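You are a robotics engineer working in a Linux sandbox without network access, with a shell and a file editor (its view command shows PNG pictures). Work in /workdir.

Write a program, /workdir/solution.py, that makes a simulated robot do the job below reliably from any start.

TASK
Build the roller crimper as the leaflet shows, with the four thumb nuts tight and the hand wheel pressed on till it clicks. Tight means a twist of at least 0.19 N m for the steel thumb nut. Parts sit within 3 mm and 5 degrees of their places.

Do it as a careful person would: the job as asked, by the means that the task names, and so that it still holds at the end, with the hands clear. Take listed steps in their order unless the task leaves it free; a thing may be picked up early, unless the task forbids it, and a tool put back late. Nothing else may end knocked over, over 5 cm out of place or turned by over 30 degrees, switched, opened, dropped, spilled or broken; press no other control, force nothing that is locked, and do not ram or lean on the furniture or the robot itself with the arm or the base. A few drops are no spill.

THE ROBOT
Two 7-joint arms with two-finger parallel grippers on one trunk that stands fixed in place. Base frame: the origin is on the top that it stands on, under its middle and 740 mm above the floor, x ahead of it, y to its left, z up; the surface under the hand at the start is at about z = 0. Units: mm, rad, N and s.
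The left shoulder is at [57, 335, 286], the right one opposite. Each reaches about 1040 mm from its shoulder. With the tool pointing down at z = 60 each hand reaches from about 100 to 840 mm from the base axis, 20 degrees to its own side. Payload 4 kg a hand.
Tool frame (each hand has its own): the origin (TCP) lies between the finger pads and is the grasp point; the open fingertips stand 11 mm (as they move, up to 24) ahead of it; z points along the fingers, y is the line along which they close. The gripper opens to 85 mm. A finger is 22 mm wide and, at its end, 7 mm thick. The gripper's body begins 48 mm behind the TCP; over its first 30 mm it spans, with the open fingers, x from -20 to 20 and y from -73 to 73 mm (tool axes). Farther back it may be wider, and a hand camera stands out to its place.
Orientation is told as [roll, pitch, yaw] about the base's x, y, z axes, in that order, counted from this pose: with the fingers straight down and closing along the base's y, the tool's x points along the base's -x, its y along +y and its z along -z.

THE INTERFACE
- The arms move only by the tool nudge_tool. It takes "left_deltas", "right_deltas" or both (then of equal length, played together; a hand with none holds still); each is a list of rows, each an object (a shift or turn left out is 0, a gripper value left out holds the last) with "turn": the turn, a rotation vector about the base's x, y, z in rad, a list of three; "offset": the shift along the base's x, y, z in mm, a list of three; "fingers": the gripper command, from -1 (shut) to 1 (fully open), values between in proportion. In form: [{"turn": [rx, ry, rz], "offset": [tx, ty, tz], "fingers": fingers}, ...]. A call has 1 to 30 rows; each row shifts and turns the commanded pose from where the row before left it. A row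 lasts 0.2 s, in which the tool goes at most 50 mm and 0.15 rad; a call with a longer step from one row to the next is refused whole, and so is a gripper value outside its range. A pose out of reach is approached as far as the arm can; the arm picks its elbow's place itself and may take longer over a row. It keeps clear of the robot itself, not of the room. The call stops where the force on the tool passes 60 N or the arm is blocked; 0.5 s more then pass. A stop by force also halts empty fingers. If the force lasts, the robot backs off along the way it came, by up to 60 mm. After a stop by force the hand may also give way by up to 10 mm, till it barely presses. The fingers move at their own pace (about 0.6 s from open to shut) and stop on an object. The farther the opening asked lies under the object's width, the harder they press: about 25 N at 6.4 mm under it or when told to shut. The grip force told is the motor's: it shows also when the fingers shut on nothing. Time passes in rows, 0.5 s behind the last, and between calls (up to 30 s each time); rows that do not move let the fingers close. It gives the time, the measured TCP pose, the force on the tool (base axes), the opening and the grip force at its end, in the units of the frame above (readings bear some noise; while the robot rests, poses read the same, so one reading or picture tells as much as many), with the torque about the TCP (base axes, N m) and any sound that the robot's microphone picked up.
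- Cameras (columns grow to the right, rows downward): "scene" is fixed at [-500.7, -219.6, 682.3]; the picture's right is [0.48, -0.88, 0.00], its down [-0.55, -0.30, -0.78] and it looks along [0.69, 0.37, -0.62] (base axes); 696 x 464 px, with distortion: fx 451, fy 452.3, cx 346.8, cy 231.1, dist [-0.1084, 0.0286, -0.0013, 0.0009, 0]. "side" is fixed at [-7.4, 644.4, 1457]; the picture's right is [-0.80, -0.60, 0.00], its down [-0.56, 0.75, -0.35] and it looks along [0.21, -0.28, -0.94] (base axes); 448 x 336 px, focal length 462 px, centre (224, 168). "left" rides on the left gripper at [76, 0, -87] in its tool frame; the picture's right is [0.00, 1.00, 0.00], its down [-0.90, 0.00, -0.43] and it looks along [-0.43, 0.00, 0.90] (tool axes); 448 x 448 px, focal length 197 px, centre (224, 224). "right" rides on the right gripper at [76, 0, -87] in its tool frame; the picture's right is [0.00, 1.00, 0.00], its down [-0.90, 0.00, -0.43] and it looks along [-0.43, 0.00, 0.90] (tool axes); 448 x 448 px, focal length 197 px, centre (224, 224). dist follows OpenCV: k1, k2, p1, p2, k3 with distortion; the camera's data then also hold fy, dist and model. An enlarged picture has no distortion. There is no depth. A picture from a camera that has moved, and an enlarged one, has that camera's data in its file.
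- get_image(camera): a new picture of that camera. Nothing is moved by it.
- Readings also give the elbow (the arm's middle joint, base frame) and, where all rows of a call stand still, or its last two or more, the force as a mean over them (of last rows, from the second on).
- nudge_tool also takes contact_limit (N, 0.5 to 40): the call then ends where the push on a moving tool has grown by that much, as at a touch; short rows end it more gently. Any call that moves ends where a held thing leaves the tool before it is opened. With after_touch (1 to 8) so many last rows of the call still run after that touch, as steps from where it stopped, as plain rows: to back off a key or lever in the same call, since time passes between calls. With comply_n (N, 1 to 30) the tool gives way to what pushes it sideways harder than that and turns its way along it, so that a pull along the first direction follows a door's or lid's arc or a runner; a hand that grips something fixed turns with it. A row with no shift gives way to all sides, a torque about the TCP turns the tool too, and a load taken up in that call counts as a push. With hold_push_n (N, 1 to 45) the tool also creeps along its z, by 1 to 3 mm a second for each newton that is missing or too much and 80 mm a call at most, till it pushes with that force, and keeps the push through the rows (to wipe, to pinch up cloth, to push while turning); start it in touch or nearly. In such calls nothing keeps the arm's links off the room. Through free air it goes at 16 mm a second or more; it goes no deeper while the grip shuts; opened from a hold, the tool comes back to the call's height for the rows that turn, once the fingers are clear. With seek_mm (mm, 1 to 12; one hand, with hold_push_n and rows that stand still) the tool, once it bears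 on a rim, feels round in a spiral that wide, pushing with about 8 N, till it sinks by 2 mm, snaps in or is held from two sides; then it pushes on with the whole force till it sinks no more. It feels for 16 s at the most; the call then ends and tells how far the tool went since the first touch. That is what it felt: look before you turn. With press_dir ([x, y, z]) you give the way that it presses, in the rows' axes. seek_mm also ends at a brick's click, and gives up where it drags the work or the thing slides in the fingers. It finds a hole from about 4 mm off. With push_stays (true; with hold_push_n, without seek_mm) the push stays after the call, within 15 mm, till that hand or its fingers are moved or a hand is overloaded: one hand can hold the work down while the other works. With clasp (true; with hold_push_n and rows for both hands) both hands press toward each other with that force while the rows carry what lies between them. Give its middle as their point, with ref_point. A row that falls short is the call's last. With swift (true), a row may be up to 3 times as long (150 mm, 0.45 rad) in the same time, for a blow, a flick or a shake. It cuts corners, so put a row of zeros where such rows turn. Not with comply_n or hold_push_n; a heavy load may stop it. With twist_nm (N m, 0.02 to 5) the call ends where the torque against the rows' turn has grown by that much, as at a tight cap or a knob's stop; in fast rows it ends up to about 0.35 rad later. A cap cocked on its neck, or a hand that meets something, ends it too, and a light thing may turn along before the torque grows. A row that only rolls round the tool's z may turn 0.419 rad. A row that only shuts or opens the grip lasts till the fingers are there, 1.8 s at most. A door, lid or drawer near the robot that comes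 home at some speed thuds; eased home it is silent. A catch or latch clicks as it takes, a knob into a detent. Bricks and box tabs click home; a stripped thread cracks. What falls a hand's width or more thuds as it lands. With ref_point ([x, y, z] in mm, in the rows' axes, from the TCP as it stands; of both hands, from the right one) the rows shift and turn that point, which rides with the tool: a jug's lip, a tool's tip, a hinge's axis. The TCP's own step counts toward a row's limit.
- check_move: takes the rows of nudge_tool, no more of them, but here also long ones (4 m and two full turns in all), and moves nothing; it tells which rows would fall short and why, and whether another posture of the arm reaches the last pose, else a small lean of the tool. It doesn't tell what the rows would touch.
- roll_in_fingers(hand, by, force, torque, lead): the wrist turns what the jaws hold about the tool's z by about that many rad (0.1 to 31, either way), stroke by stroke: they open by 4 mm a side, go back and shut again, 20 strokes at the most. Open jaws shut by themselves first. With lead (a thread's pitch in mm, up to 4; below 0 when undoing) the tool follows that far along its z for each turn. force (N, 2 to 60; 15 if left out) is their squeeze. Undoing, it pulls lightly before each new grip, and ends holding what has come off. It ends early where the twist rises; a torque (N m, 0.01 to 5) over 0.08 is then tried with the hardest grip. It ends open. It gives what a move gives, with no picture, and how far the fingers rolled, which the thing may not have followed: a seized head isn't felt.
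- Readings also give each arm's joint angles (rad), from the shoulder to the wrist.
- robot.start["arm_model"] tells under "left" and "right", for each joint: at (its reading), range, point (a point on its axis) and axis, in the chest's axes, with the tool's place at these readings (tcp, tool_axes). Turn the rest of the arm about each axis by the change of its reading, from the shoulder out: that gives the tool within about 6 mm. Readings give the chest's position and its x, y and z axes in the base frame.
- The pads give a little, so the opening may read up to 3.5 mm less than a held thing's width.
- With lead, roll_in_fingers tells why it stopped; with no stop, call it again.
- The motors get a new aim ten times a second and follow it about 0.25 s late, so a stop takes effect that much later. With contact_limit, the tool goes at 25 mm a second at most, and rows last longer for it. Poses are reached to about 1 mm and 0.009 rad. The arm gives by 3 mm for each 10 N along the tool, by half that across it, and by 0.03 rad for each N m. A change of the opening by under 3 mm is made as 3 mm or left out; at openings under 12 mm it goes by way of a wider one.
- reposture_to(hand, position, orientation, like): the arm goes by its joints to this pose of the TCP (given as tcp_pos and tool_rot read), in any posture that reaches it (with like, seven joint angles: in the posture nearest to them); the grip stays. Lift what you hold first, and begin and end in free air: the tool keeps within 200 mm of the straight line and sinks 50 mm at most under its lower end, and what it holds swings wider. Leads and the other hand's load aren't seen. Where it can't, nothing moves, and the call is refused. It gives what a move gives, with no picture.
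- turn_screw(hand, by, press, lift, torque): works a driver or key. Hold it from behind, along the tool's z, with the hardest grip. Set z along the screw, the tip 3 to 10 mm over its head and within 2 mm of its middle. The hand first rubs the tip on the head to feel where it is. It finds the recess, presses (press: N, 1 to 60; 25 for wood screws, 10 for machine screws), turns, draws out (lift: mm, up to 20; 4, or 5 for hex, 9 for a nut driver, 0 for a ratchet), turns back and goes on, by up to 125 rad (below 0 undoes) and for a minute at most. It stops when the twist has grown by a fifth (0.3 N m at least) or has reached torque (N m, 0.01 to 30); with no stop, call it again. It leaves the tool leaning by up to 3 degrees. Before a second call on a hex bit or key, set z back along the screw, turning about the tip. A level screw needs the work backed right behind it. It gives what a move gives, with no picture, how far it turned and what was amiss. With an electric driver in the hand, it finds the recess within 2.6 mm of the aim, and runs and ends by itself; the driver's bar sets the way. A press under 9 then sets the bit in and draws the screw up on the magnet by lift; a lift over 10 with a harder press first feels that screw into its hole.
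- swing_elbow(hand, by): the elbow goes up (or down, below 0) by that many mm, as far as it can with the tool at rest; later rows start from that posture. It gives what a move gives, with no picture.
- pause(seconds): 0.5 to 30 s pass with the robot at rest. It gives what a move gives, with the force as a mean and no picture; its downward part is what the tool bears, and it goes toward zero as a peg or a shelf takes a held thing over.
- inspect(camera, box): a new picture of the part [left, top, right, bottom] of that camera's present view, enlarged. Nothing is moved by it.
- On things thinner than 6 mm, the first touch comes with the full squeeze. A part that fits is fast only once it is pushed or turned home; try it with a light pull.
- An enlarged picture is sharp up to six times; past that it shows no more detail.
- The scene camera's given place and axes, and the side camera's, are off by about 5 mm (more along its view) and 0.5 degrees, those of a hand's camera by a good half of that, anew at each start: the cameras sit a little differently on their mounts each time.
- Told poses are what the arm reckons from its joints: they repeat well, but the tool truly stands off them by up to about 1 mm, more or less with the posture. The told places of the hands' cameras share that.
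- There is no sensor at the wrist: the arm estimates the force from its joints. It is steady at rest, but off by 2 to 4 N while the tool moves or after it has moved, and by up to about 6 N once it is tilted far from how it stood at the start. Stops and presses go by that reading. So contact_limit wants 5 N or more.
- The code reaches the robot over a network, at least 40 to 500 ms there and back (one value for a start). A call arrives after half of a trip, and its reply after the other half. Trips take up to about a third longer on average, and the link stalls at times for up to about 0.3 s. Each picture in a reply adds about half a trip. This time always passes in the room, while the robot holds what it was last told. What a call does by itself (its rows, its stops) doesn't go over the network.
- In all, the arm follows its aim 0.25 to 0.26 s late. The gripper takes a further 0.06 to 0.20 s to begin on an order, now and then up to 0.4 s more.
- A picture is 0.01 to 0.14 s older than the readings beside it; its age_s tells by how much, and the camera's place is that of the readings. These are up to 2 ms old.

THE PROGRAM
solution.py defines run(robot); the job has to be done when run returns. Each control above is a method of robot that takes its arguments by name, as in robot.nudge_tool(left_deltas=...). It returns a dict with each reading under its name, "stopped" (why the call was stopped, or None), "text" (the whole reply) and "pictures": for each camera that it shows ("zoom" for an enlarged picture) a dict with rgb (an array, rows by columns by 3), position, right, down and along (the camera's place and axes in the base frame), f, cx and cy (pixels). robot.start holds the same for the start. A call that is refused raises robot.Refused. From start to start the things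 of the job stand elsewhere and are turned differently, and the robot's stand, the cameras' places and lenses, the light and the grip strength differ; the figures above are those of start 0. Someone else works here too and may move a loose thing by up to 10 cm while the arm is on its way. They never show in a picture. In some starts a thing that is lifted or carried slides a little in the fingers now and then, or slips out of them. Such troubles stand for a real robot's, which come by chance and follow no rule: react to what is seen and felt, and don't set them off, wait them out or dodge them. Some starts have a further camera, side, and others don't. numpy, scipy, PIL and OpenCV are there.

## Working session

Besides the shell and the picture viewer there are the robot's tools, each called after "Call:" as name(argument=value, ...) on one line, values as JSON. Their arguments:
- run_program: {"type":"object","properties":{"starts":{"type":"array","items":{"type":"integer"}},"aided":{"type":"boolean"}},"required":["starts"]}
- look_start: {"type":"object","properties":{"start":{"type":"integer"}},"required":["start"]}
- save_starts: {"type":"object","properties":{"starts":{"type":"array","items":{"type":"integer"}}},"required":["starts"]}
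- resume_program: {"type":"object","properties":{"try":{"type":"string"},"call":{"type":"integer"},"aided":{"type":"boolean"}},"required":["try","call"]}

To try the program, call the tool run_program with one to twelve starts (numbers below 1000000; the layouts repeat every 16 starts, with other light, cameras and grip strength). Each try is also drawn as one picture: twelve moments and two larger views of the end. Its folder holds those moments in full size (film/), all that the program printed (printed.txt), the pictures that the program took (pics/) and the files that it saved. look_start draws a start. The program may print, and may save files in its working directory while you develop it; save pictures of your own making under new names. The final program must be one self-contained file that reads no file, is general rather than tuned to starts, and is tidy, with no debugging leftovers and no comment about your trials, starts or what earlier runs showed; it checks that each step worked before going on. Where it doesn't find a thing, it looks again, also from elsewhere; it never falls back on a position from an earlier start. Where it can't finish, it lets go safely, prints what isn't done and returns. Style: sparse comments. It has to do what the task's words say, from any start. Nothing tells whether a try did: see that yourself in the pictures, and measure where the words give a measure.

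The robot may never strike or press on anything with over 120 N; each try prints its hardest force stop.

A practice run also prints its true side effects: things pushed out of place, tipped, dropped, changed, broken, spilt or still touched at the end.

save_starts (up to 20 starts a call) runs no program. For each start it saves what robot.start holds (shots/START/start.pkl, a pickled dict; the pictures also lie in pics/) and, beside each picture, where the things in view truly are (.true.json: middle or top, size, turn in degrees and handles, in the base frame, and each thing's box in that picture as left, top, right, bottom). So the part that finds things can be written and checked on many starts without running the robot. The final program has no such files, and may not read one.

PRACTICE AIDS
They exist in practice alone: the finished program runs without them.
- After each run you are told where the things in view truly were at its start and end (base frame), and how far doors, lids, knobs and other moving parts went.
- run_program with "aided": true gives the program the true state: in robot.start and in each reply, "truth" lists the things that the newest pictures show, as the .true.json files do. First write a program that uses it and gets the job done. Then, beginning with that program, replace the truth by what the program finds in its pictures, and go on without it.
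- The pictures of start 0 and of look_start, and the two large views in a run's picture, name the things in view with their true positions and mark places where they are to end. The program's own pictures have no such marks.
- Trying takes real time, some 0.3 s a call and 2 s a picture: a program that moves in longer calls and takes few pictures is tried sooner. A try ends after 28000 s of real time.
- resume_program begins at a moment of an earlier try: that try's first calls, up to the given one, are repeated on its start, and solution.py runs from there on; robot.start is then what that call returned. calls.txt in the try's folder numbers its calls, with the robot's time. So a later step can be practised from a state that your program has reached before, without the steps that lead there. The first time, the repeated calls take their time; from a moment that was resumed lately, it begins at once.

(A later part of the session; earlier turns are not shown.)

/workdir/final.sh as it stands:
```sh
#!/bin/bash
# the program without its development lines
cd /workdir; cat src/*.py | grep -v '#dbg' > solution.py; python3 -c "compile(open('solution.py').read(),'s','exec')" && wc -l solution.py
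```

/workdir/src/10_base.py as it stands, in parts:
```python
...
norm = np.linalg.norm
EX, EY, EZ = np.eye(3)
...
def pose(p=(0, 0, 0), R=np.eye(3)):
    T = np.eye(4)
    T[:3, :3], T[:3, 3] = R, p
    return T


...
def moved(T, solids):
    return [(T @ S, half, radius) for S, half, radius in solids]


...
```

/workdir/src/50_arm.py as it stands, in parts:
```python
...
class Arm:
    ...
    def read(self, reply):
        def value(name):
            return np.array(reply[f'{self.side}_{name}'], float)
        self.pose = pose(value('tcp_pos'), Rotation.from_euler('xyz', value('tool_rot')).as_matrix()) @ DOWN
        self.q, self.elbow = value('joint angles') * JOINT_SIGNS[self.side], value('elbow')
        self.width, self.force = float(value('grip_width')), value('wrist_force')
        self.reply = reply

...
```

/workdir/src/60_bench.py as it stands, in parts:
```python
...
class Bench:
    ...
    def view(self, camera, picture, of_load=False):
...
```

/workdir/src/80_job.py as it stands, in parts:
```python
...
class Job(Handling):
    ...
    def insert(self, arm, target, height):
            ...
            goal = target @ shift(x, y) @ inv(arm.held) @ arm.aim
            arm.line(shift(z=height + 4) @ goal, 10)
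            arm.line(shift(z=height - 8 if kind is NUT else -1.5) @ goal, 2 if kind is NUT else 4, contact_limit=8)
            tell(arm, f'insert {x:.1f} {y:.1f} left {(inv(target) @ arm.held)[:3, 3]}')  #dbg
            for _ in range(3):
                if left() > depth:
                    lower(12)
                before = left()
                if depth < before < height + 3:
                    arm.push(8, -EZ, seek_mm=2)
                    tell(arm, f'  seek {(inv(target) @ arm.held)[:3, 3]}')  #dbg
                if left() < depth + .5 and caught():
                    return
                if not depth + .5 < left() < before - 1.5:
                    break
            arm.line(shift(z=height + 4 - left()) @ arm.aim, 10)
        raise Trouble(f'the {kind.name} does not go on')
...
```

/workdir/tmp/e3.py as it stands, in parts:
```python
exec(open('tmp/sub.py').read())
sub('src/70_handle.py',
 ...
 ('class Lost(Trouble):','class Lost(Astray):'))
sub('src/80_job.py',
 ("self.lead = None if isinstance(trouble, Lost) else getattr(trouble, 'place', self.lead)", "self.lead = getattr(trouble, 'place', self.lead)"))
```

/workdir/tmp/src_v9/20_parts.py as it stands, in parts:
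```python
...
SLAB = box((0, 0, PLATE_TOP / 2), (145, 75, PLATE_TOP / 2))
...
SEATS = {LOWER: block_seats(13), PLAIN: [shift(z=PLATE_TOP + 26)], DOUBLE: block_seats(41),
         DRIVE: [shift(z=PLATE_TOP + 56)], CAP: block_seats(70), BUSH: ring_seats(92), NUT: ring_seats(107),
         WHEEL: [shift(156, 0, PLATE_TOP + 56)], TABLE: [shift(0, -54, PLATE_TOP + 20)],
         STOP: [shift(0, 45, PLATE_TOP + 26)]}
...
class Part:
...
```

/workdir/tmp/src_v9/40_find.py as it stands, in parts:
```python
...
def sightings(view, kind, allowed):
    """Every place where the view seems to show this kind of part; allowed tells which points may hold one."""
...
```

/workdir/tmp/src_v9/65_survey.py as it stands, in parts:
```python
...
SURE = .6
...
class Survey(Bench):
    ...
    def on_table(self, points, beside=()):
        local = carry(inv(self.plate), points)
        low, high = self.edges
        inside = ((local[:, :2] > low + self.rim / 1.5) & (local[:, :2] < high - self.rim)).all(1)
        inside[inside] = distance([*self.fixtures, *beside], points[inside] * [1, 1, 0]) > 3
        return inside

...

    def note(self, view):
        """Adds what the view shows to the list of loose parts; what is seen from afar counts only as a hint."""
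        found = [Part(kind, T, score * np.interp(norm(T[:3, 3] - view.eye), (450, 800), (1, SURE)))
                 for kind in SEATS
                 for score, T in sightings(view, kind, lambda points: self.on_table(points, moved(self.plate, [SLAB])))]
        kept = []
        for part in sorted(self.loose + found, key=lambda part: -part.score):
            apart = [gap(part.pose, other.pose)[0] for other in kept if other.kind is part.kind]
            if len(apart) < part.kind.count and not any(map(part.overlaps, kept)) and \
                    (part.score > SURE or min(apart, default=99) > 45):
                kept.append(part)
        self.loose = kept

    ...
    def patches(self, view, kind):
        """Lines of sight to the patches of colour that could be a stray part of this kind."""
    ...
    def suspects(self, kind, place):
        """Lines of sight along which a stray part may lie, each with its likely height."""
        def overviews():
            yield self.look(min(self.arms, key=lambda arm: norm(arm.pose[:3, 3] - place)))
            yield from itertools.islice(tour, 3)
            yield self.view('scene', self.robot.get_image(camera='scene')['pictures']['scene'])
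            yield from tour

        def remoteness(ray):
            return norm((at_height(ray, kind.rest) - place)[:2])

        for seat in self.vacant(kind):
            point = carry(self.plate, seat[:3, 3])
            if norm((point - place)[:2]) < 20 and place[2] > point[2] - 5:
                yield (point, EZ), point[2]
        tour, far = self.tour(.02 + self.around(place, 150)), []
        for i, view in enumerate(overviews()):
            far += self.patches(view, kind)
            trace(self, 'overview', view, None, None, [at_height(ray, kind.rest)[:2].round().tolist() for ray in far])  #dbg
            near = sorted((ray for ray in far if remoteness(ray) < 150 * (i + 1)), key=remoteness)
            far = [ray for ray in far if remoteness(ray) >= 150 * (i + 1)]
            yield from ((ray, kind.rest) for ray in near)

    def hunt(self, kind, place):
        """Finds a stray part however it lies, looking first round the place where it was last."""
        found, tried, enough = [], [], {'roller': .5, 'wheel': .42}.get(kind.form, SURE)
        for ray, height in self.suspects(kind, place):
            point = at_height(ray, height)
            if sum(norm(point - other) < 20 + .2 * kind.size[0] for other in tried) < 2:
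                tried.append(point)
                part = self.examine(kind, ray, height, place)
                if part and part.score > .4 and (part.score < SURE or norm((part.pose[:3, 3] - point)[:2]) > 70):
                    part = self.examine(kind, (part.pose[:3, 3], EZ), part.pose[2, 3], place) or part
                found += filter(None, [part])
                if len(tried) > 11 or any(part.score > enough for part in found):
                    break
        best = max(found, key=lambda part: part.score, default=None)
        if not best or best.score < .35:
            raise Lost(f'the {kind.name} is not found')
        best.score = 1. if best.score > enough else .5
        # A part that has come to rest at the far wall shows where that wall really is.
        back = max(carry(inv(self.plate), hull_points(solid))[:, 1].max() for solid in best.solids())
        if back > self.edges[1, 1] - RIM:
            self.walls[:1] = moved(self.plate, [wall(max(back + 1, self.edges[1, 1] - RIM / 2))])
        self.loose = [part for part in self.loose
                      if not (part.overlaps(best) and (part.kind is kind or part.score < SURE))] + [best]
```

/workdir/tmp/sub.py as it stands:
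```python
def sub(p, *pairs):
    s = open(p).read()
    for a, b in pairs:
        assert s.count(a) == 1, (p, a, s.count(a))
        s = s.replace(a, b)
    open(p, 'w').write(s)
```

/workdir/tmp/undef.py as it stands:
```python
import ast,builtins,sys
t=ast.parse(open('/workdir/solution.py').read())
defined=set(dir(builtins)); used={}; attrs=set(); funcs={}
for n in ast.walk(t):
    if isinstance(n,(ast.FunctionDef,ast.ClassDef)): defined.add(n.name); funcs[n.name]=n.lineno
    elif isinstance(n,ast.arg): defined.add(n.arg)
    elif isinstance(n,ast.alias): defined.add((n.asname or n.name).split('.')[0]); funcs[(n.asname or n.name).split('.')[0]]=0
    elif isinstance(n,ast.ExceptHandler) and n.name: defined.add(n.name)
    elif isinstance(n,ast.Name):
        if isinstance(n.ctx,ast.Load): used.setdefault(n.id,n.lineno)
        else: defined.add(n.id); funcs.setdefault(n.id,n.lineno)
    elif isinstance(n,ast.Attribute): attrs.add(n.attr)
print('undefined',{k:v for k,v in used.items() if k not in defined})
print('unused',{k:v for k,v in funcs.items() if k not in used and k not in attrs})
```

```bash
cd /workdir && sed -n 228,275p runs/071_start271/log.txt | grep -v '^elbow' | cut -c1-150
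```

```text
   shut 1706.3 err [-0.5  0.5 -0.8] [-0. -5.  4.] z 42.3 F [ 1.3  1.1 -0.2] w 45.5  
   in hand 91 0.68 [0.25 0.38 0.5 ] [ 0.   -4.    4.25]
   slid 92 0.69 [0.21 0.27 0.53] [  0.03 -10.04 -15.12]
   plate 93 0.52 [0.   0.44] [-1.06]
   wheel [-0.51  0.11  0.5 ] 1719.1 err [ 0.1 -2.1 -1.4] [-10.  -1.   5.] z 78.0 F [ 1.6 -4.6 -0.4] w 45.5  
   press 15 [-1.35 -0.59  1.71] 1721.4 err [0. 0. 0.] [-0.  0.  0.] z 79.2 F [  1.6 -14.6  -2.9] w 45.5  
   press 19 [-2.13 -0.37  1.61] 1723.8 err [0. 0. 0.] [-0.  0. -0.] z 79.1 F [  2.2 -18.7  -3.6] w 45.5  ['heard: snap']
   settled [ 0.27 -0.15  0.5 ] 1731.9 err [ 0.2 -0.5 -0.1] [ 2. -0. -0.] z 78.0 F [ 2.9  1.6 -1.9] w 45.5  
## feed table call 454 t 1734.8
plan feed table left [381. 507.  20.] 0.36 0.0 58.0 lift True [ 0.  0. 31.]
   fitted 94 1.0 0.97 [-0.8 -1.  -0. ]
   shut 1747.2 err [-0.6 -1.1  1. ] [ 0. -5.  0.] z 52.0 F [1.9 0.4 0.1] w 36.0  
   in hand 95 0.58 [ 4.04  0.84 -0.92] [  0.15 -15.47   1.94]
   slid 96 0.43 [ 3.9  -0.85  1.41] [-0.33 83.31  9.54]
   plate 97 1.0 [-0.05 -0.76] [-2.2]
   STOP 1760.2 err [0. 0. 0.] [ 0. -0. -0.] z 80.1 F [ 1.9  0.3 -0.2] w 36.0 stopped in row 3 (left hand): the force on the tool changed by as much as
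   insert 0.0 0.0 left [ 0.69  0.45 17.14] 1760.2 err [0. 0. 0.] [ 0. -0. -0.] z 80.1 F [ 1.9  0.3 -0.2] w 36.0 stopped in row 3 (left hand): the forc
   STOP 1761.6 err [0. 0. 0.] [-0. -0. -0.] z 80.1 F [ 2.2  0.5 -2.6] w 36.0 stopped in row 3 (left hand): the force on the tool changed by as much as
     on [ 0.82  0.42 17.13] 1761.6 err [0. 0. 0.] [-0. -0. -0.] z 80.1 F [ 2.2  0.5 -2.6] w 36.0 stopped in row 3 (left hand): the force on the tool c
   STOP 1764.8 err [0. 0. 0.] [ 0. -0. -0.] z 80.5 F [ 1.3  1.  -1.1] w 36.0 stopped in row 3 (left hand): the force on the tool changed by as much as
   insert 2.0 0.0 left [ 1.75  0.95 17.51] 1764.8 err [0. 0. 0.] [ 0. -0. -0.] z 80.5 F [ 1.3  1.  -1.1] w 36.0 stopped in row 3 (left hand): the forc
   STOP 1766.2 err [0. 0. 0.] [ 0. -0. -0.] z 80.4 F [2.3 1.4 1.5] w 36.0 stopped in row 3 (left hand): the force on the tool changed by as much as wa
     on [ 1.65  0.95 17.41] 1766.2 err [0. 0. 0.] [ 0. -0. -0.] z 80.4 F [2.3 1.4 1.5] w 36.0 stopped in row 3 (left hand): the force on the tool chan
   STOP 1769.5 err [0. 0. 0.] [ 0.  0. -0.] z 80.3 F [2.  0.1 1.7] w 36.0 stopped in row 3 (left hand): the force on the tool changed by as much as wa
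   insert 0.0 2.0 left [ 0.62  1.64 17.32] 1769.5 err [0. 0. 0.] [ 0.  0. -0.] z 80.3 F [2.  0.1 1.7] w 36.0 stopped in row 3 (left hand): the force o
   STOP 1770.9 err [0. 0. 0.] [ 0.  0. -0.] z 80.2 F [ 1.2  0.8 -1.9] w 36.0 stopped in row 3 (left hand): the force on the tool changed by as much as
     on [ 0.62  1.94 17.22] 1770.9 err [0. 0. 0.] [ 0.  0. -0.] z 80.2 F [ 1.2  0.8 -1.9] w 36.0 stopped in row 3 (left hand): the force on the tool c
   STOP 1774.1 err [0. 0. 0.] [ 0. -0. -0.] z 80.0 F [ 1.9  0.9 -0.7] w 36.0 stopped in row 3 (left hand): the force on the tool changed by as much as
   insert -2.0 0.0 left [-2.11  0.54 17.01] 1774.1 err [0. 0. 0.] [ 0. -0. -0.] z 80.0 F [ 1.9  0.9 -0.7] w 36.0 stopped in row 3 (left hand): the for
   STOP 1775.5 err [0. 0. 0.] [-0.  0.  0.] z 80.0 F [ 0.8  0.3 -0.9] w 36.0 stopped in row 3 (left hand): the force on the tool changed by as much as
     on [-2.08  0.43 17.01] 1775.5 err [0. 0. 0.] [-0.  0.  0.] z 80.0 F [ 0.8  0.3 -0.9] w 36.0 stopped in row 3 (left hand): the force on the tool c
   STOP 1778.8 err [0. 0. 0.] [-0. -0.  0.] z 80.2 F [ 1.5  1.  -0.9] w 36.0 stopped in row 3 (left hand): the force on the tool changed by as much as
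   insert 0.0 -2.0 left [ 0.13 -1.85 17.21] 1778.8 err [0. 0. 0.] [-0. -0.  0.] z 80.2 F [ 1.5  1.  -0.9] w 36.0 stopped in row 3 (left hand): the for
   STOP 1780.2 err [0. 0. 0.] [-0. -0.  0.] z 80.1 F [1.7 0.8 0.5] w 36.0 stopped in row 3 (left hand): the force on the tool changed by as much as wa
     on [ 0.13 -1.85 17.11] 1780.2 err [0. 0. 0.] [-0. -0.  0.] z 80.1 F [1.7 0.8 0.5] w 36.0 stopped in row 3 (left hand): the force on the tool chan
Trying again: the feed table does not go on.
## feed table call 486 t 1782.9
   in hand 98 0.57 [-0.43 -0.51 -0.4 ] [ -0.43 -10.76  -0.81]
   slid 99 0.4 [-11.46  -0.13  -7.13] [-0.26 66.83  3.84]
   plate 100 0.98 [-0.   -1.08] [-2.27]
   STOP 1789.5 err [0. 0. 0.] [ 0.  0. -0.] z 79.9 F [2.5 0.2 0.4] w 36.0 stopped in row 3 (left hand): the force on the tool changed by as much as wa
   insert 0.0 0.0 left [-0.98  0.22 16.49] 1789.5 err [0. 0. 0.] [ 0.  0. -0.] z 79.9 F [2.5 0.2 0.4] w 36.0 stopped in row 3 (left hand): the force o
   STOP 1790.8 err [0. 0. 0.] [0. 0. 0.] z 79.9 F [ 2.   1.1 -2.1] w 36.0 stopped in row 3 (left hand): the force on the tool changed by as much as wa
     on [-0.58  0.39 16.49] 1790.8 err [0. 0. 0.] [0. 0. 0.] z 79.9 F [ 2.   1.1 -2.1] w 36.0 stopped in row 3 (left hand): the force on the tool chan
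   STOP 1797.7 err [0. 0. 0.] [-0.  0.  0.] z 66.1 F [ 2.1  1.1 -1.4] w 36.0 stopped in row 6 (left hand): it sank and bears again, or is held from tw
     seek [2.48 0.52 2.72] 1797.7 err [0. 0. 0.] [-0.  0.  0.] z 66.1 F [ 2.1  1.1 -1.4] w 36.0 stopped in row 6 (left hand): it sank and bears again,
     on [2.68 0.71 2.52] 1798.8 err [0. 0. 0.] [ 0. -0.  0.] z 65.9 F [0.3 2.4 8.7] w 36.0  
     seek [3.45 1.12 1.99] 1815.9 err [0. 0. 0.] [-0. -0. -0.] z 65.2 F [ 0.7 -7.5  6.6] w 36.0  ['the left tool went since the first touch: [-0.3, 0.
```

```bash
cd /workdir && grep -n "def sightings" -B1 -A22 src/*.py | cut -d- -f3- | cut -c1-130; grep -n "def overlaps" -A6 src/*.py; cat tmp/x6.py; grep -n "def restore" -A16 tmp/dbg.py;  grep -n "def mark" -A10 tmp/dbg.py
```

```text
src/40_find.py:120:def sightings(view, kind, allowed):
    """Every place where the view seems to show this kind of part; allowed tells which points may hold one."""
    mask = (view.colours[kind.colour] * view.clear > .5).astype(np.uint8)
    uv = np.argwhere(mask)[:, ::-1]
    points = view.on_level(uv, kind.rest)
    wrong = ~allowed(points)
    mask[uv[wrong, 1], uv[wrong, 0]] = 0
    count, labels = cv2.connectedComponents(cv2.morphologyEx(mask, cv2.MORPH_CLOSE, np.ones((3, 3), np.uint8)))
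    found = []
    for label in range(1, count):
        blob = points[(labels[uv[:, 1], uv[:, 0]] == label) & ~wrong]
        if len(blob) < 12:
            continue
        extent, middle = np.ptp(blob, axis=0).max(), (blob.min(0) + blob.max(0)) / 2
        area = len(blob) / view.scale(middle) ** 2 / (kind.size[0] * kind.size[1])
        if area > .25 and .4 * max(kind.size) < extent < 2 * max(kind.size) + 90:
            found += matches(view, kind, middle, 10 + abs(extent - kind.size[0]) / 2)
    return found


def pointing(view, kind, T):
    """Above zero if the drive roller's stub, or the wheel's red face, is at the +x end of this pose."""
    if kind is WHEEL:
src/20_parts.py:145:    def overlaps(self, other):
src/20_parts.py-146-        if gap(self.pose, other.pose)[0] > self.kind.half[0] + other.kind.half[0] + 20:
src/20_parts.py-147-            return False
src/20_parts.py-148-        return spacing(self.solids()[:1], beads(other.solids()[:1])) < -1
src/20_parts.py-149-
src/20_parts.py-150-
src/20_parts.py-151-def closing_lines(kind, up):


def run(robot):
    b = Job(Counted(robot, CALL)); restore(b, STATE)
    logged(b, lambda: ([b.step(k) for k in SEATS], b.finish()))
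22:def restore(b, s):
23-    K = {k.name: k for k in SEATS}
24-    b.plate, b.edges, b.fixtures, b.walls, b.tints = s['plate'], s['edges'], s['fixtures'], s['walls'], s['tints']
25-    b.loose, b.fitted = ([unpk(t) for t in s[key]] for key in ('loose', 'fitted'))
26-    for a, (m, n, g, w, aim) in zip(b.arms, s['arms']):
27-        a.mount, a.part, a.grasp, a.span, a.aim = m, n and (Part(K[n], np.eye(4)) if isinstance(n, str) else unpk(n)), g, w, aim
28-    b.cradles = {K[n]: unpk(c) if isinstance(c[0], str) else Part(SADDLE if 'wheel' in n else CRADLE, CRADLE.laid(c[0], 0, EZ)) for n, c in s.get('cradles', {}).items()}; b.perches = s['perches']; b.lead = s.get('lead'); b.tried = [(*m, np.eye(4))[:3] for m in s.get('mishaps', [])]
29-class Counted:
30-    def __init__(self, robot, n=0): self.robot, self.n, self.start, self.Refused = robot, n, robot.start, robot.Refused
31-    def __getattr__(self, name):
32-        def call(**k):
33-            self.n += 1
34-            return getattr(self.robot, name)(**k)
35-        return call
36-STATES = {}
37-def mark(b, tag):
38-    STATES[b.robot.n] = state(b); pickle.dump(STATES, open('states.pkl', 'wb')); print('##', tag, 'call', b.robot.n, 't', max(a.reply['time_s'] for a in b.arms))
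37:def mark(b, tag):
38-    STATES[b.robot.n] = state(b); pickle.dump(STATES, open('states.pkl', 'wb')); print('##', tag, 'call', b.robot.n, 't', max(a.reply['time_s'] for a in b.arms))
39-CASES = []
40-def snapshot(b, kind, views, point, source):
41-    CASES.append(dict(kind=kind.name, state=state(b), point=point, source=source, truth=None, at=len(LOG),
42-        views=[dict(png=cv2.imencode('.png', v.rgb.astype(np.uint8))[1].tobytes(), told=v.told, pose=v.pose, f=v.f, centre=v.centre, bulge=v.bulge, size=v.size, table=v.table, blind=list(v.blind)) for v in views]))
43-    pickle.dump(CASES, open('cases.pkl', 'wb'))
```

```bash
cd /workdir && cat > tmp/e4.py <<'EOF'
exec(open('tmp/sub.py').read())
sub('src/65_survey.py',
 ('''            far += self.patches(view, kind)
''','''            for score, T in sightings(view, kind, self.on_table):
                if score > SURE and not any(map(Part(kind, T).overlaps, self.loose + self.fitted)):
                    print('sighted', score, T[:3, 3])  #dbg
                    yield (T[:3, 3], EZ), kind.rest
            far += self.patches(view, kind)
'''),
 ('if len(tried) > 11 or any(', 'if len(tried) > 7 + 5 * self.setbacks or any('))
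sub('src/80_job.py', ('if depth < before < height + 3:', 'if depth < before < height + 3.5:'))
EOF
python3 tmp/e4.py; grep -n "def matches" -A26 src/40_find.py; ./resume.sh 071_start267 381 tmp/x6.py
```

```text
94:def matches(view, kind, near, reach, least=.4):
95-    """Places within reach of near where the part's silhouette fits its colour, as (score, pose)."""
96-    cell = np.interp(max(kind.size), [16, 70, 220], [1, 1.6, 2.5])
97-    lean = norm((view.eye - near)[:2]) / (view.eye[2] - near[2])
98-    n = int((norm(kind.half[:2]) + kind.half[2] * min(lean, 2) * 1.3 + 8) / cell)
99-    m = n + int(reach / cell)
100-    points = near + cell * grid(np.arange(-m, m + 1), np.arange(-m, m + 1), [0])
101-    evidence = view.shows(kind.colour, points, .35).reshape(2 * m + 1, -1)
102-    yaws = [0] if kind.form == 'ring' else np.arange(0, np.pi, np.pi / (60 if kind.size[0] > 100 else 30))
103-    corners, scores = hull_points(kind.solids()[0]), []
104-    blur = int(2 * max(4, 2.5 / view.scale(near)) / cell) | 1
105-    for yaw in yaws:
106-        rays = carry(pose(near) @ turn(yaw * EZ), corners) - view.eye
107-        flat = (view.eye + rays * (near[2] - view.eye[2]) / rays[:, 2:] - near)[:, 1::-1] / cell + n
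108-        inside = np.zeros((2 * n + 1, 2 * n + 1), np.uint8)
109-        cv2.fillConvexPoly(inside, cv2.convexHull(np.round(16 * flat).astype(np.int32)), 1, shift=4)
110-        band = cv2.dilate(inside, np.ones((blur + 2, blur + 2), np.uint8)) - cv2.dilate(inside, None)
111-        inside = cv2.erode(inside, None)
112-        kernel = inside / max(inside.sum(), 1) - band / max(band.sum(), 1)
113-        scores.append(cv2.matchTemplate(evidence, kernel.astype(np.float32), cv2.TM_CCORR))
114-    best, which = np.max(scores, 0), np.argmax(scores, 0)
115-    peaks = (best > least) & (best == cv2.dilate(best, np.ones((int(24 / cell) | 1,) * 2, np.uint8)))
116-    return sorted(((float(best[i, j]), pose(near + cell * np.array([i + n - m, j + n - m, 0])) @
117-                    turn(yaws[which[i, j]] * EZ)) for i, j in np.argwhere(peaks)), key=lambda found: -found[0])
118-
119-
120-def sightings(view, kind, allowed):
2365 solution.py
```

```bash
cd /workdir && cat > tmp/e5.py <<'EOF'
exec(open('tmp/sub.py').read())
sub('src/65_survey.py',
 ('''            for score, T in sightings(view, kind, self.on_table):
                if score > SURE and not any(map(Part(kind, T).overlaps, self.loose + self.fitted)):
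                    print('sighted', score, T[:3, 3])  #dbg
                    yield (T[:3, 3], EZ), kind.rest
''','''            for part in self.standing(view, kind):
                print('sighted', part.score, part.pose[:3, 3])  #dbg
                if part.score > SURE and not any(map(part.overlaps, self.loose)):
                    yield (part.pose[:3, 3], EZ), kind.rest
'''),
 ('''    def note(self, view):
        """Adds what the view shows to the list of loose parts; what is seen from afar counts only as a hint."""
        found = [Part(kind, T, score * np.interp(norm(T[:3, 3] - view.eye), (450, 800), (1, SURE)))
                 for kind in SEATS
                 for score, T in sightings(view, kind, lambda points: self.on_table(points, moved(self.plate, [SLAB])))]
        kept = []
''','''    def standing(self, view, kind):
        """The parts of a kind that the view shows upright on the table; what is seen from afar is only a hint."""
        return [Part(kind, T, score * np.interp(norm(T[:3, 3] - view.eye), (450, 800), (1, SURE)))
                for score, T in sightings(view, kind, lambda points: self.on_table(points, moved(self.plate, [SLAB])))]

    def note(self, view):
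        """Adds what the view shows to the list of loose parts."""
        found, kept = [part for kind in SEATS for part in self.standing(view, kind)], []
'''),
 ('if len(tried) > 7 + 5 * self.setbacks or any(', 'if len(tried) > 9 + 4 * self.setbacks or any('))
EOF
python3 tmp/e5.py; ./resume.sh 071_start267 381 tmp/x6.py
```

```text
2367 solution.py
```

Call:
resume_program(try="071_start267", call=381)

```text
start 267: the program ran to its end; ended at 1810 s after 119 calls; force stops 0; side effects: none; picture: runs/072_start267/film.png
truly, at the start (base frame, mm): lower bearing block middle [146.0, 205.0, 13.0], turned 41.0 degrees; lower bearing block middle [334.0, 19.0, 13.0], turned 83.0 degrees; plain roller middle [302.0, 389.0, 23.0], turned -84.0 degrees; double bearing block middle [237.0, -34.0, 15.0], turned 158.0 degrees; double bearing block middle [121.0, 111.0, 15.0], turned -79.0 degrees; drive roller middle [286.0, 466.0, 23.0], turned -87.0 degrees; bearing cap middle [232.0, -141.0, 14.0], turned 59.0 degrees; bearing cap middle [439.0, -236.0, 14.0], turned 158.0 degrees; spring bush middle [451.0, 233.0, 8.0], turned -18.0 degrees; spring bush middle [442.0, 62.0, 8.0], turned 31.0 degrees; spring bush middle [491.0, -273.0, 8.0], turned 129.0 degrees; spring bush middle [445.0, -20.0, 8.0], turned -84.0 degrees; feed table middle [337.0, 577.0, 20.0], turned -158.0 degrees; depth stop middle [278.0, 731.0, 26.0], turned 176.0 degrees; steel thumb nut middle [207.0, -252.0, 7.0], turned 136.0 degrees; steel thumb nut middle [66.0, -188.0, 7.0], turned -60.0 degrees
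truly, at the end (base frame, mm): lower bearing block middle [318.0, 77.0, 23.0], turned 90.0 degrees; lower bearing block middle [317.0, 322.0, 23.0], turned 90.0 degrees; plain roller middle [318.0, 199.0, 36.0], turned -180.0 degrees; double bearing block middle [319.0, 77.0, 51.0], turned 90.0 degrees; double bearing block middle [318.0, 322.0, 51.0], turned -90.0 degrees; drive roller middle [318.0, 190.0, 66.0], turned -180.0 degrees; bearing cap middle [319.0, 78.0, 80.0], turned 90.0 degrees; bearing cap middle [317.0, 322.0, 80.0], turned -90.0 degrees; spring bush middle [342.0, 322.0, 102.0], turned 51.0 degrees; spring bush middle [343.0, 77.0, 102.0], turned 39.0 degrees; spring bush middle [292.0, 321.0, 102.0], turned -162.0 degrees; spring bush middle [293.0, 78.0, 102.0], turned -94.0 degrees; feed table middle [264.0, 200.0, 30.0], turned 90.0 degrees; depth stop middle [363.0, 200.0, 36.0], turned 90.0 degrees; steel thumb nut middle [342.0, 322.0, 117.0], turned 156.0 degrees; steel thumb nut middle [292.0, 322.0, 117.0], turned -122.0 degrees
DONE
```

```bash
cd /workdir; grep -v '^elbow' runs/072_start267/log.txt | head -32 | cut -c1-130; ./final.sh; python3 tmp/undef.py; awk 'length>120' solution.py; sed -n 1,135p solution.py
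```

```text
## thumb nut call 381 t 1394.8
sighted 0.5219914317131042 [314.48  55.14   7.  ]
   overview 0 [[241.0, 206.0]]
   wide 1 [242.66 205.83   3.  ] -0.27
   wide 2 [241.77 205.69   5.  ] -0.77
sighted 0.5446562767028809 [405.76  49.32   7.  ]
sighted 0.5023859739303589 [404.66  68.02   7.  ]
sighted 0.49538254737854004 [335.96  42.81   7.  ]
sighted 0.4061671495437622 [319.46  52.71   7.  ]
sighted 0.8382671822109017 [  61.41 -193.09    7.  ]
   wide 3 [  61.41 -193.09   15.  ] 0.92
   wide 4 [  61.41 -193.09   13.  ] 1.88
   wide 5 [  61.41 -193.09   13.  ] 2.82
   examine 6 thumb nut 0.73 [0.78 0.46 0.46] [  64.99 -187.82    6.97] [-0.  0.  1.] 
   examine 7 thumb nut 0.73 [0.78 0.46 0.46] [  64.99 -187.82    6.97] [-0.  0.  1.] 
   examine 8 thumb nut 0.73 [0.78 0.46 0.46] [  64.99 -187.82    6.97] [-0.  0.  1.] 
plan thumb nut left [  65. -188.    7.] 2.4 0.2 47.0 lift True [ 1.  1. 21.]
   fitted 9 0.8 0.83 [-0.   0.4  0. ]
   shut 1448.2 err [-0.1 -0.7  0.7] [ 3. -5.  2.] z 28.7 F [3.1 3.2 0.7] w 24.9  
   in hand 10 0.66 [-0.04  0.62 -0.04] [-0.    0.85  0.  ]
   slid 11 0.7 [-0.22  0.42 -0.44] [-12.51  42.29   0.26]
   plate 12 1.0 [ 0.18 -1.14] [0.08]
   STOP 1459.8 err [0. 0. 0.] [0. 0. 0.] z 144.7 F [ 0.7  1.1 -0.6] w 24.9 stopped in row 7 (left hand): the force on the tool cha
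   insert 0.0 0.0 left [0.38 0.2  5.93] 1459.8 err [0. 0. 0.] [0. 0. 0.] z 144.7 F [ 0.7  1.1 -0.6] w 24.9 stopped in row 7 (left 
   rolled 37.9 of 5.9 q [ 0.6   0.18 -0.69  2.4   0.18  0.62  1.12] 0.3 the twist at the wrist rose to the torque asked for
   rolled 39.4 of 5.9 q [ 0.57  0.17 -0.66  2.39  0.18  0.62  2.08] 0.45 None
   rolled 39.4 of 5.9 q [ 0.31  0.15 -0.37  2.39  0.09  0.62  0.71] 0.25 the twist at the wrist rose to the torque asked for
## hand wheel call 437 t 1703.5
plan hand wheel right [ 312. -191.   30.] 1.65 0.1 68.2 lift True [ 1.  0. 13.]
unwind right [ 0.89 -0.07  0.56  1.81  0.04  1.39 -0.07]
   fitted 13 0.52 0.78 [ 2.75 -0.35  0.  ]
plan hand wheel left [ 315. -191.   30.] 0.74 0.1 68.2 lift True [ 1.  0. 13.]
2262 solution.py
undefined {}
unused {'run': 2252, '_': 499}
"""Builds the roller crimper of the leaflet with two arms and their hand cameras.

Poses are 4 x 4 matrices in mm. The plate's frame has its origin on the table under the middle of
the four studs, x toward the hand wheel's end and y toward the leaflet.
"""
import itertools
from collections import namedtuple
from contextlib import contextmanager, suppress
from dataclasses import dataclass
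from functools import cached_property, lru_cache

import cv2
import numpy as np
from scipy.sparse.csgraph import dijkstra
from scipy.spatial.transform import Rotation

inv = np.linalg.inv
norm = np.linalg.norm
EX, EY, EZ = np.eye(3)
CLOCK = np.arange(12) * np.pi / 6


class Trouble(Exception):
    """A step did not work."""


class Astray(Trouble):
    """A part is not where it should be; place is where it was last."""

    def __init__(self, message, place=None):
        super().__init__(message)
        self.place = place


class Lost(Astray):
    """A part is nowhere to be seen, or out of reach."""


# ---------------------------------------------------------------- geometry

def pose(p=(0, 0, 0), R=np.eye(3)):
    T = np.eye(4)
    T[:3, :3], T[:3, 3] = R, p
    return T


def shift(x=0., y=0., z=0.):
    return pose((x, y, z))


def turn(vector):
    return pose(R=cv2.Rodrigues(np.array(vector, float))[0])


def twist(x):
    return pose(x[:3]) @ turn(x[3:])


def rotvec(T):
    return Rotation.from_matrix(T[:3, :3]).as_rotvec()


def carry(T, points):
    return np.asarray(points, float) @ T[:3, :3].T + T[:3, 3]


def unit(v):
    return v / np.maximum(norm(v, axis=-1, keepdims=True), 1e-9)


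def ramp(v, low, high):
    return np.clip((v - low) / (high - low), 0, 1)


def about(point, T):
    """The motion T with its turn taken about a point."""
    return pose(point) @ T @ pose(-np.asarray(point))


def gap(A, B):
    """Distance and angle between two poses."""
    return norm(A[:3, 3] - B[:3, 3]), norm(rotvec(A @ inv(B)))


def blend(A, B, k):
    R = turn(k * rotvec(B @ inv(A)))[:3, :3] @ A[:3, :3]
    return pose(A[:3, 3] + k * (B[:3, 3] - A[:3, 3]), R)


def grid(*axes):
    return np.stack(np.meshgrid(*axes, indexing='ij'), -1).reshape(-1, len(axes)).astype(float)


# A solid is (pose, half sizes, radius of the edges along its z): a box or a cylinder.

def box(centre, half, radius=0.):
    return pose(centre), np.array(half, float), radius


def rod(a, b, radius):
    a, b = np.array(a, float), np.array(b, float)
    z = unit(b - a)
    x = unit(np.cross(EY if abs(z[1]) < .9 else EX, z))
    T = pose((a + b) / 2, np.column_stack([x, np.cross(z, x), z]))
    return T, np.array([radius, radius, norm(b - a) / 2]), radius


def moved(T, solids):
    return [(T @ S, half, radius) for S, half, radius in solids]


def depths(local, half, radius):
    """Signed distances to a solid of points in its own frame."""
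    x, y, z = np.moveaxis(np.abs(local) - half, -1, 0)
    x, y = x + radius, y + radius
    side = np.sqrt(np.maximum(x, 0) ** 2 + np.maximum(y, 0) ** 2) + np.minimum(np.maximum(x, y), 0) - radius
    return np.sqrt(np.maximum(side, 0) ** 2 + np.maximum(z, 0) ** 2) + np.minimum(np.maximum(side, z), 0)


def distance(solids, points):
    """Signed distance from each point to the nearest solid."""
    return np.min([depths((points - T[:3, 3]) @ T[:3, :3], half, radius) for T, half, radius in solids], 0)


def hidden(solids, eye, points, grow=0.):
    """Which points have a solid between them and the eye."""
    out = np.zeros(len(points), bool)
    for T, half, radius in solids:
        o, d = (eye - T[:3, 3]) @ T[:3, :3], (points - eye) @ T[:3, :3] + 1e-9
        a, b = (-half - grow - o) / d, (half + grow - o) / d
        near, far = np.minimum(a, b), np.maximum(a, b)
        near, far = np.maximum(near.max(1), 0), np.minimum(far.min(1), 1)
        hit = near < far
        if radius:
            k = np.clip(-(d[:, :2] @ o[:2]) / (d[:, :2] ** 2).sum(1), near, far)
```

```bash
cd /workdir && cp solution.py tmp/final_v1.py && cp -r src tmp/src_v10 && md5sum solution.py
```

```text
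0abf08dc1278c46aae0cd11aecc30ae5  solution.py
```

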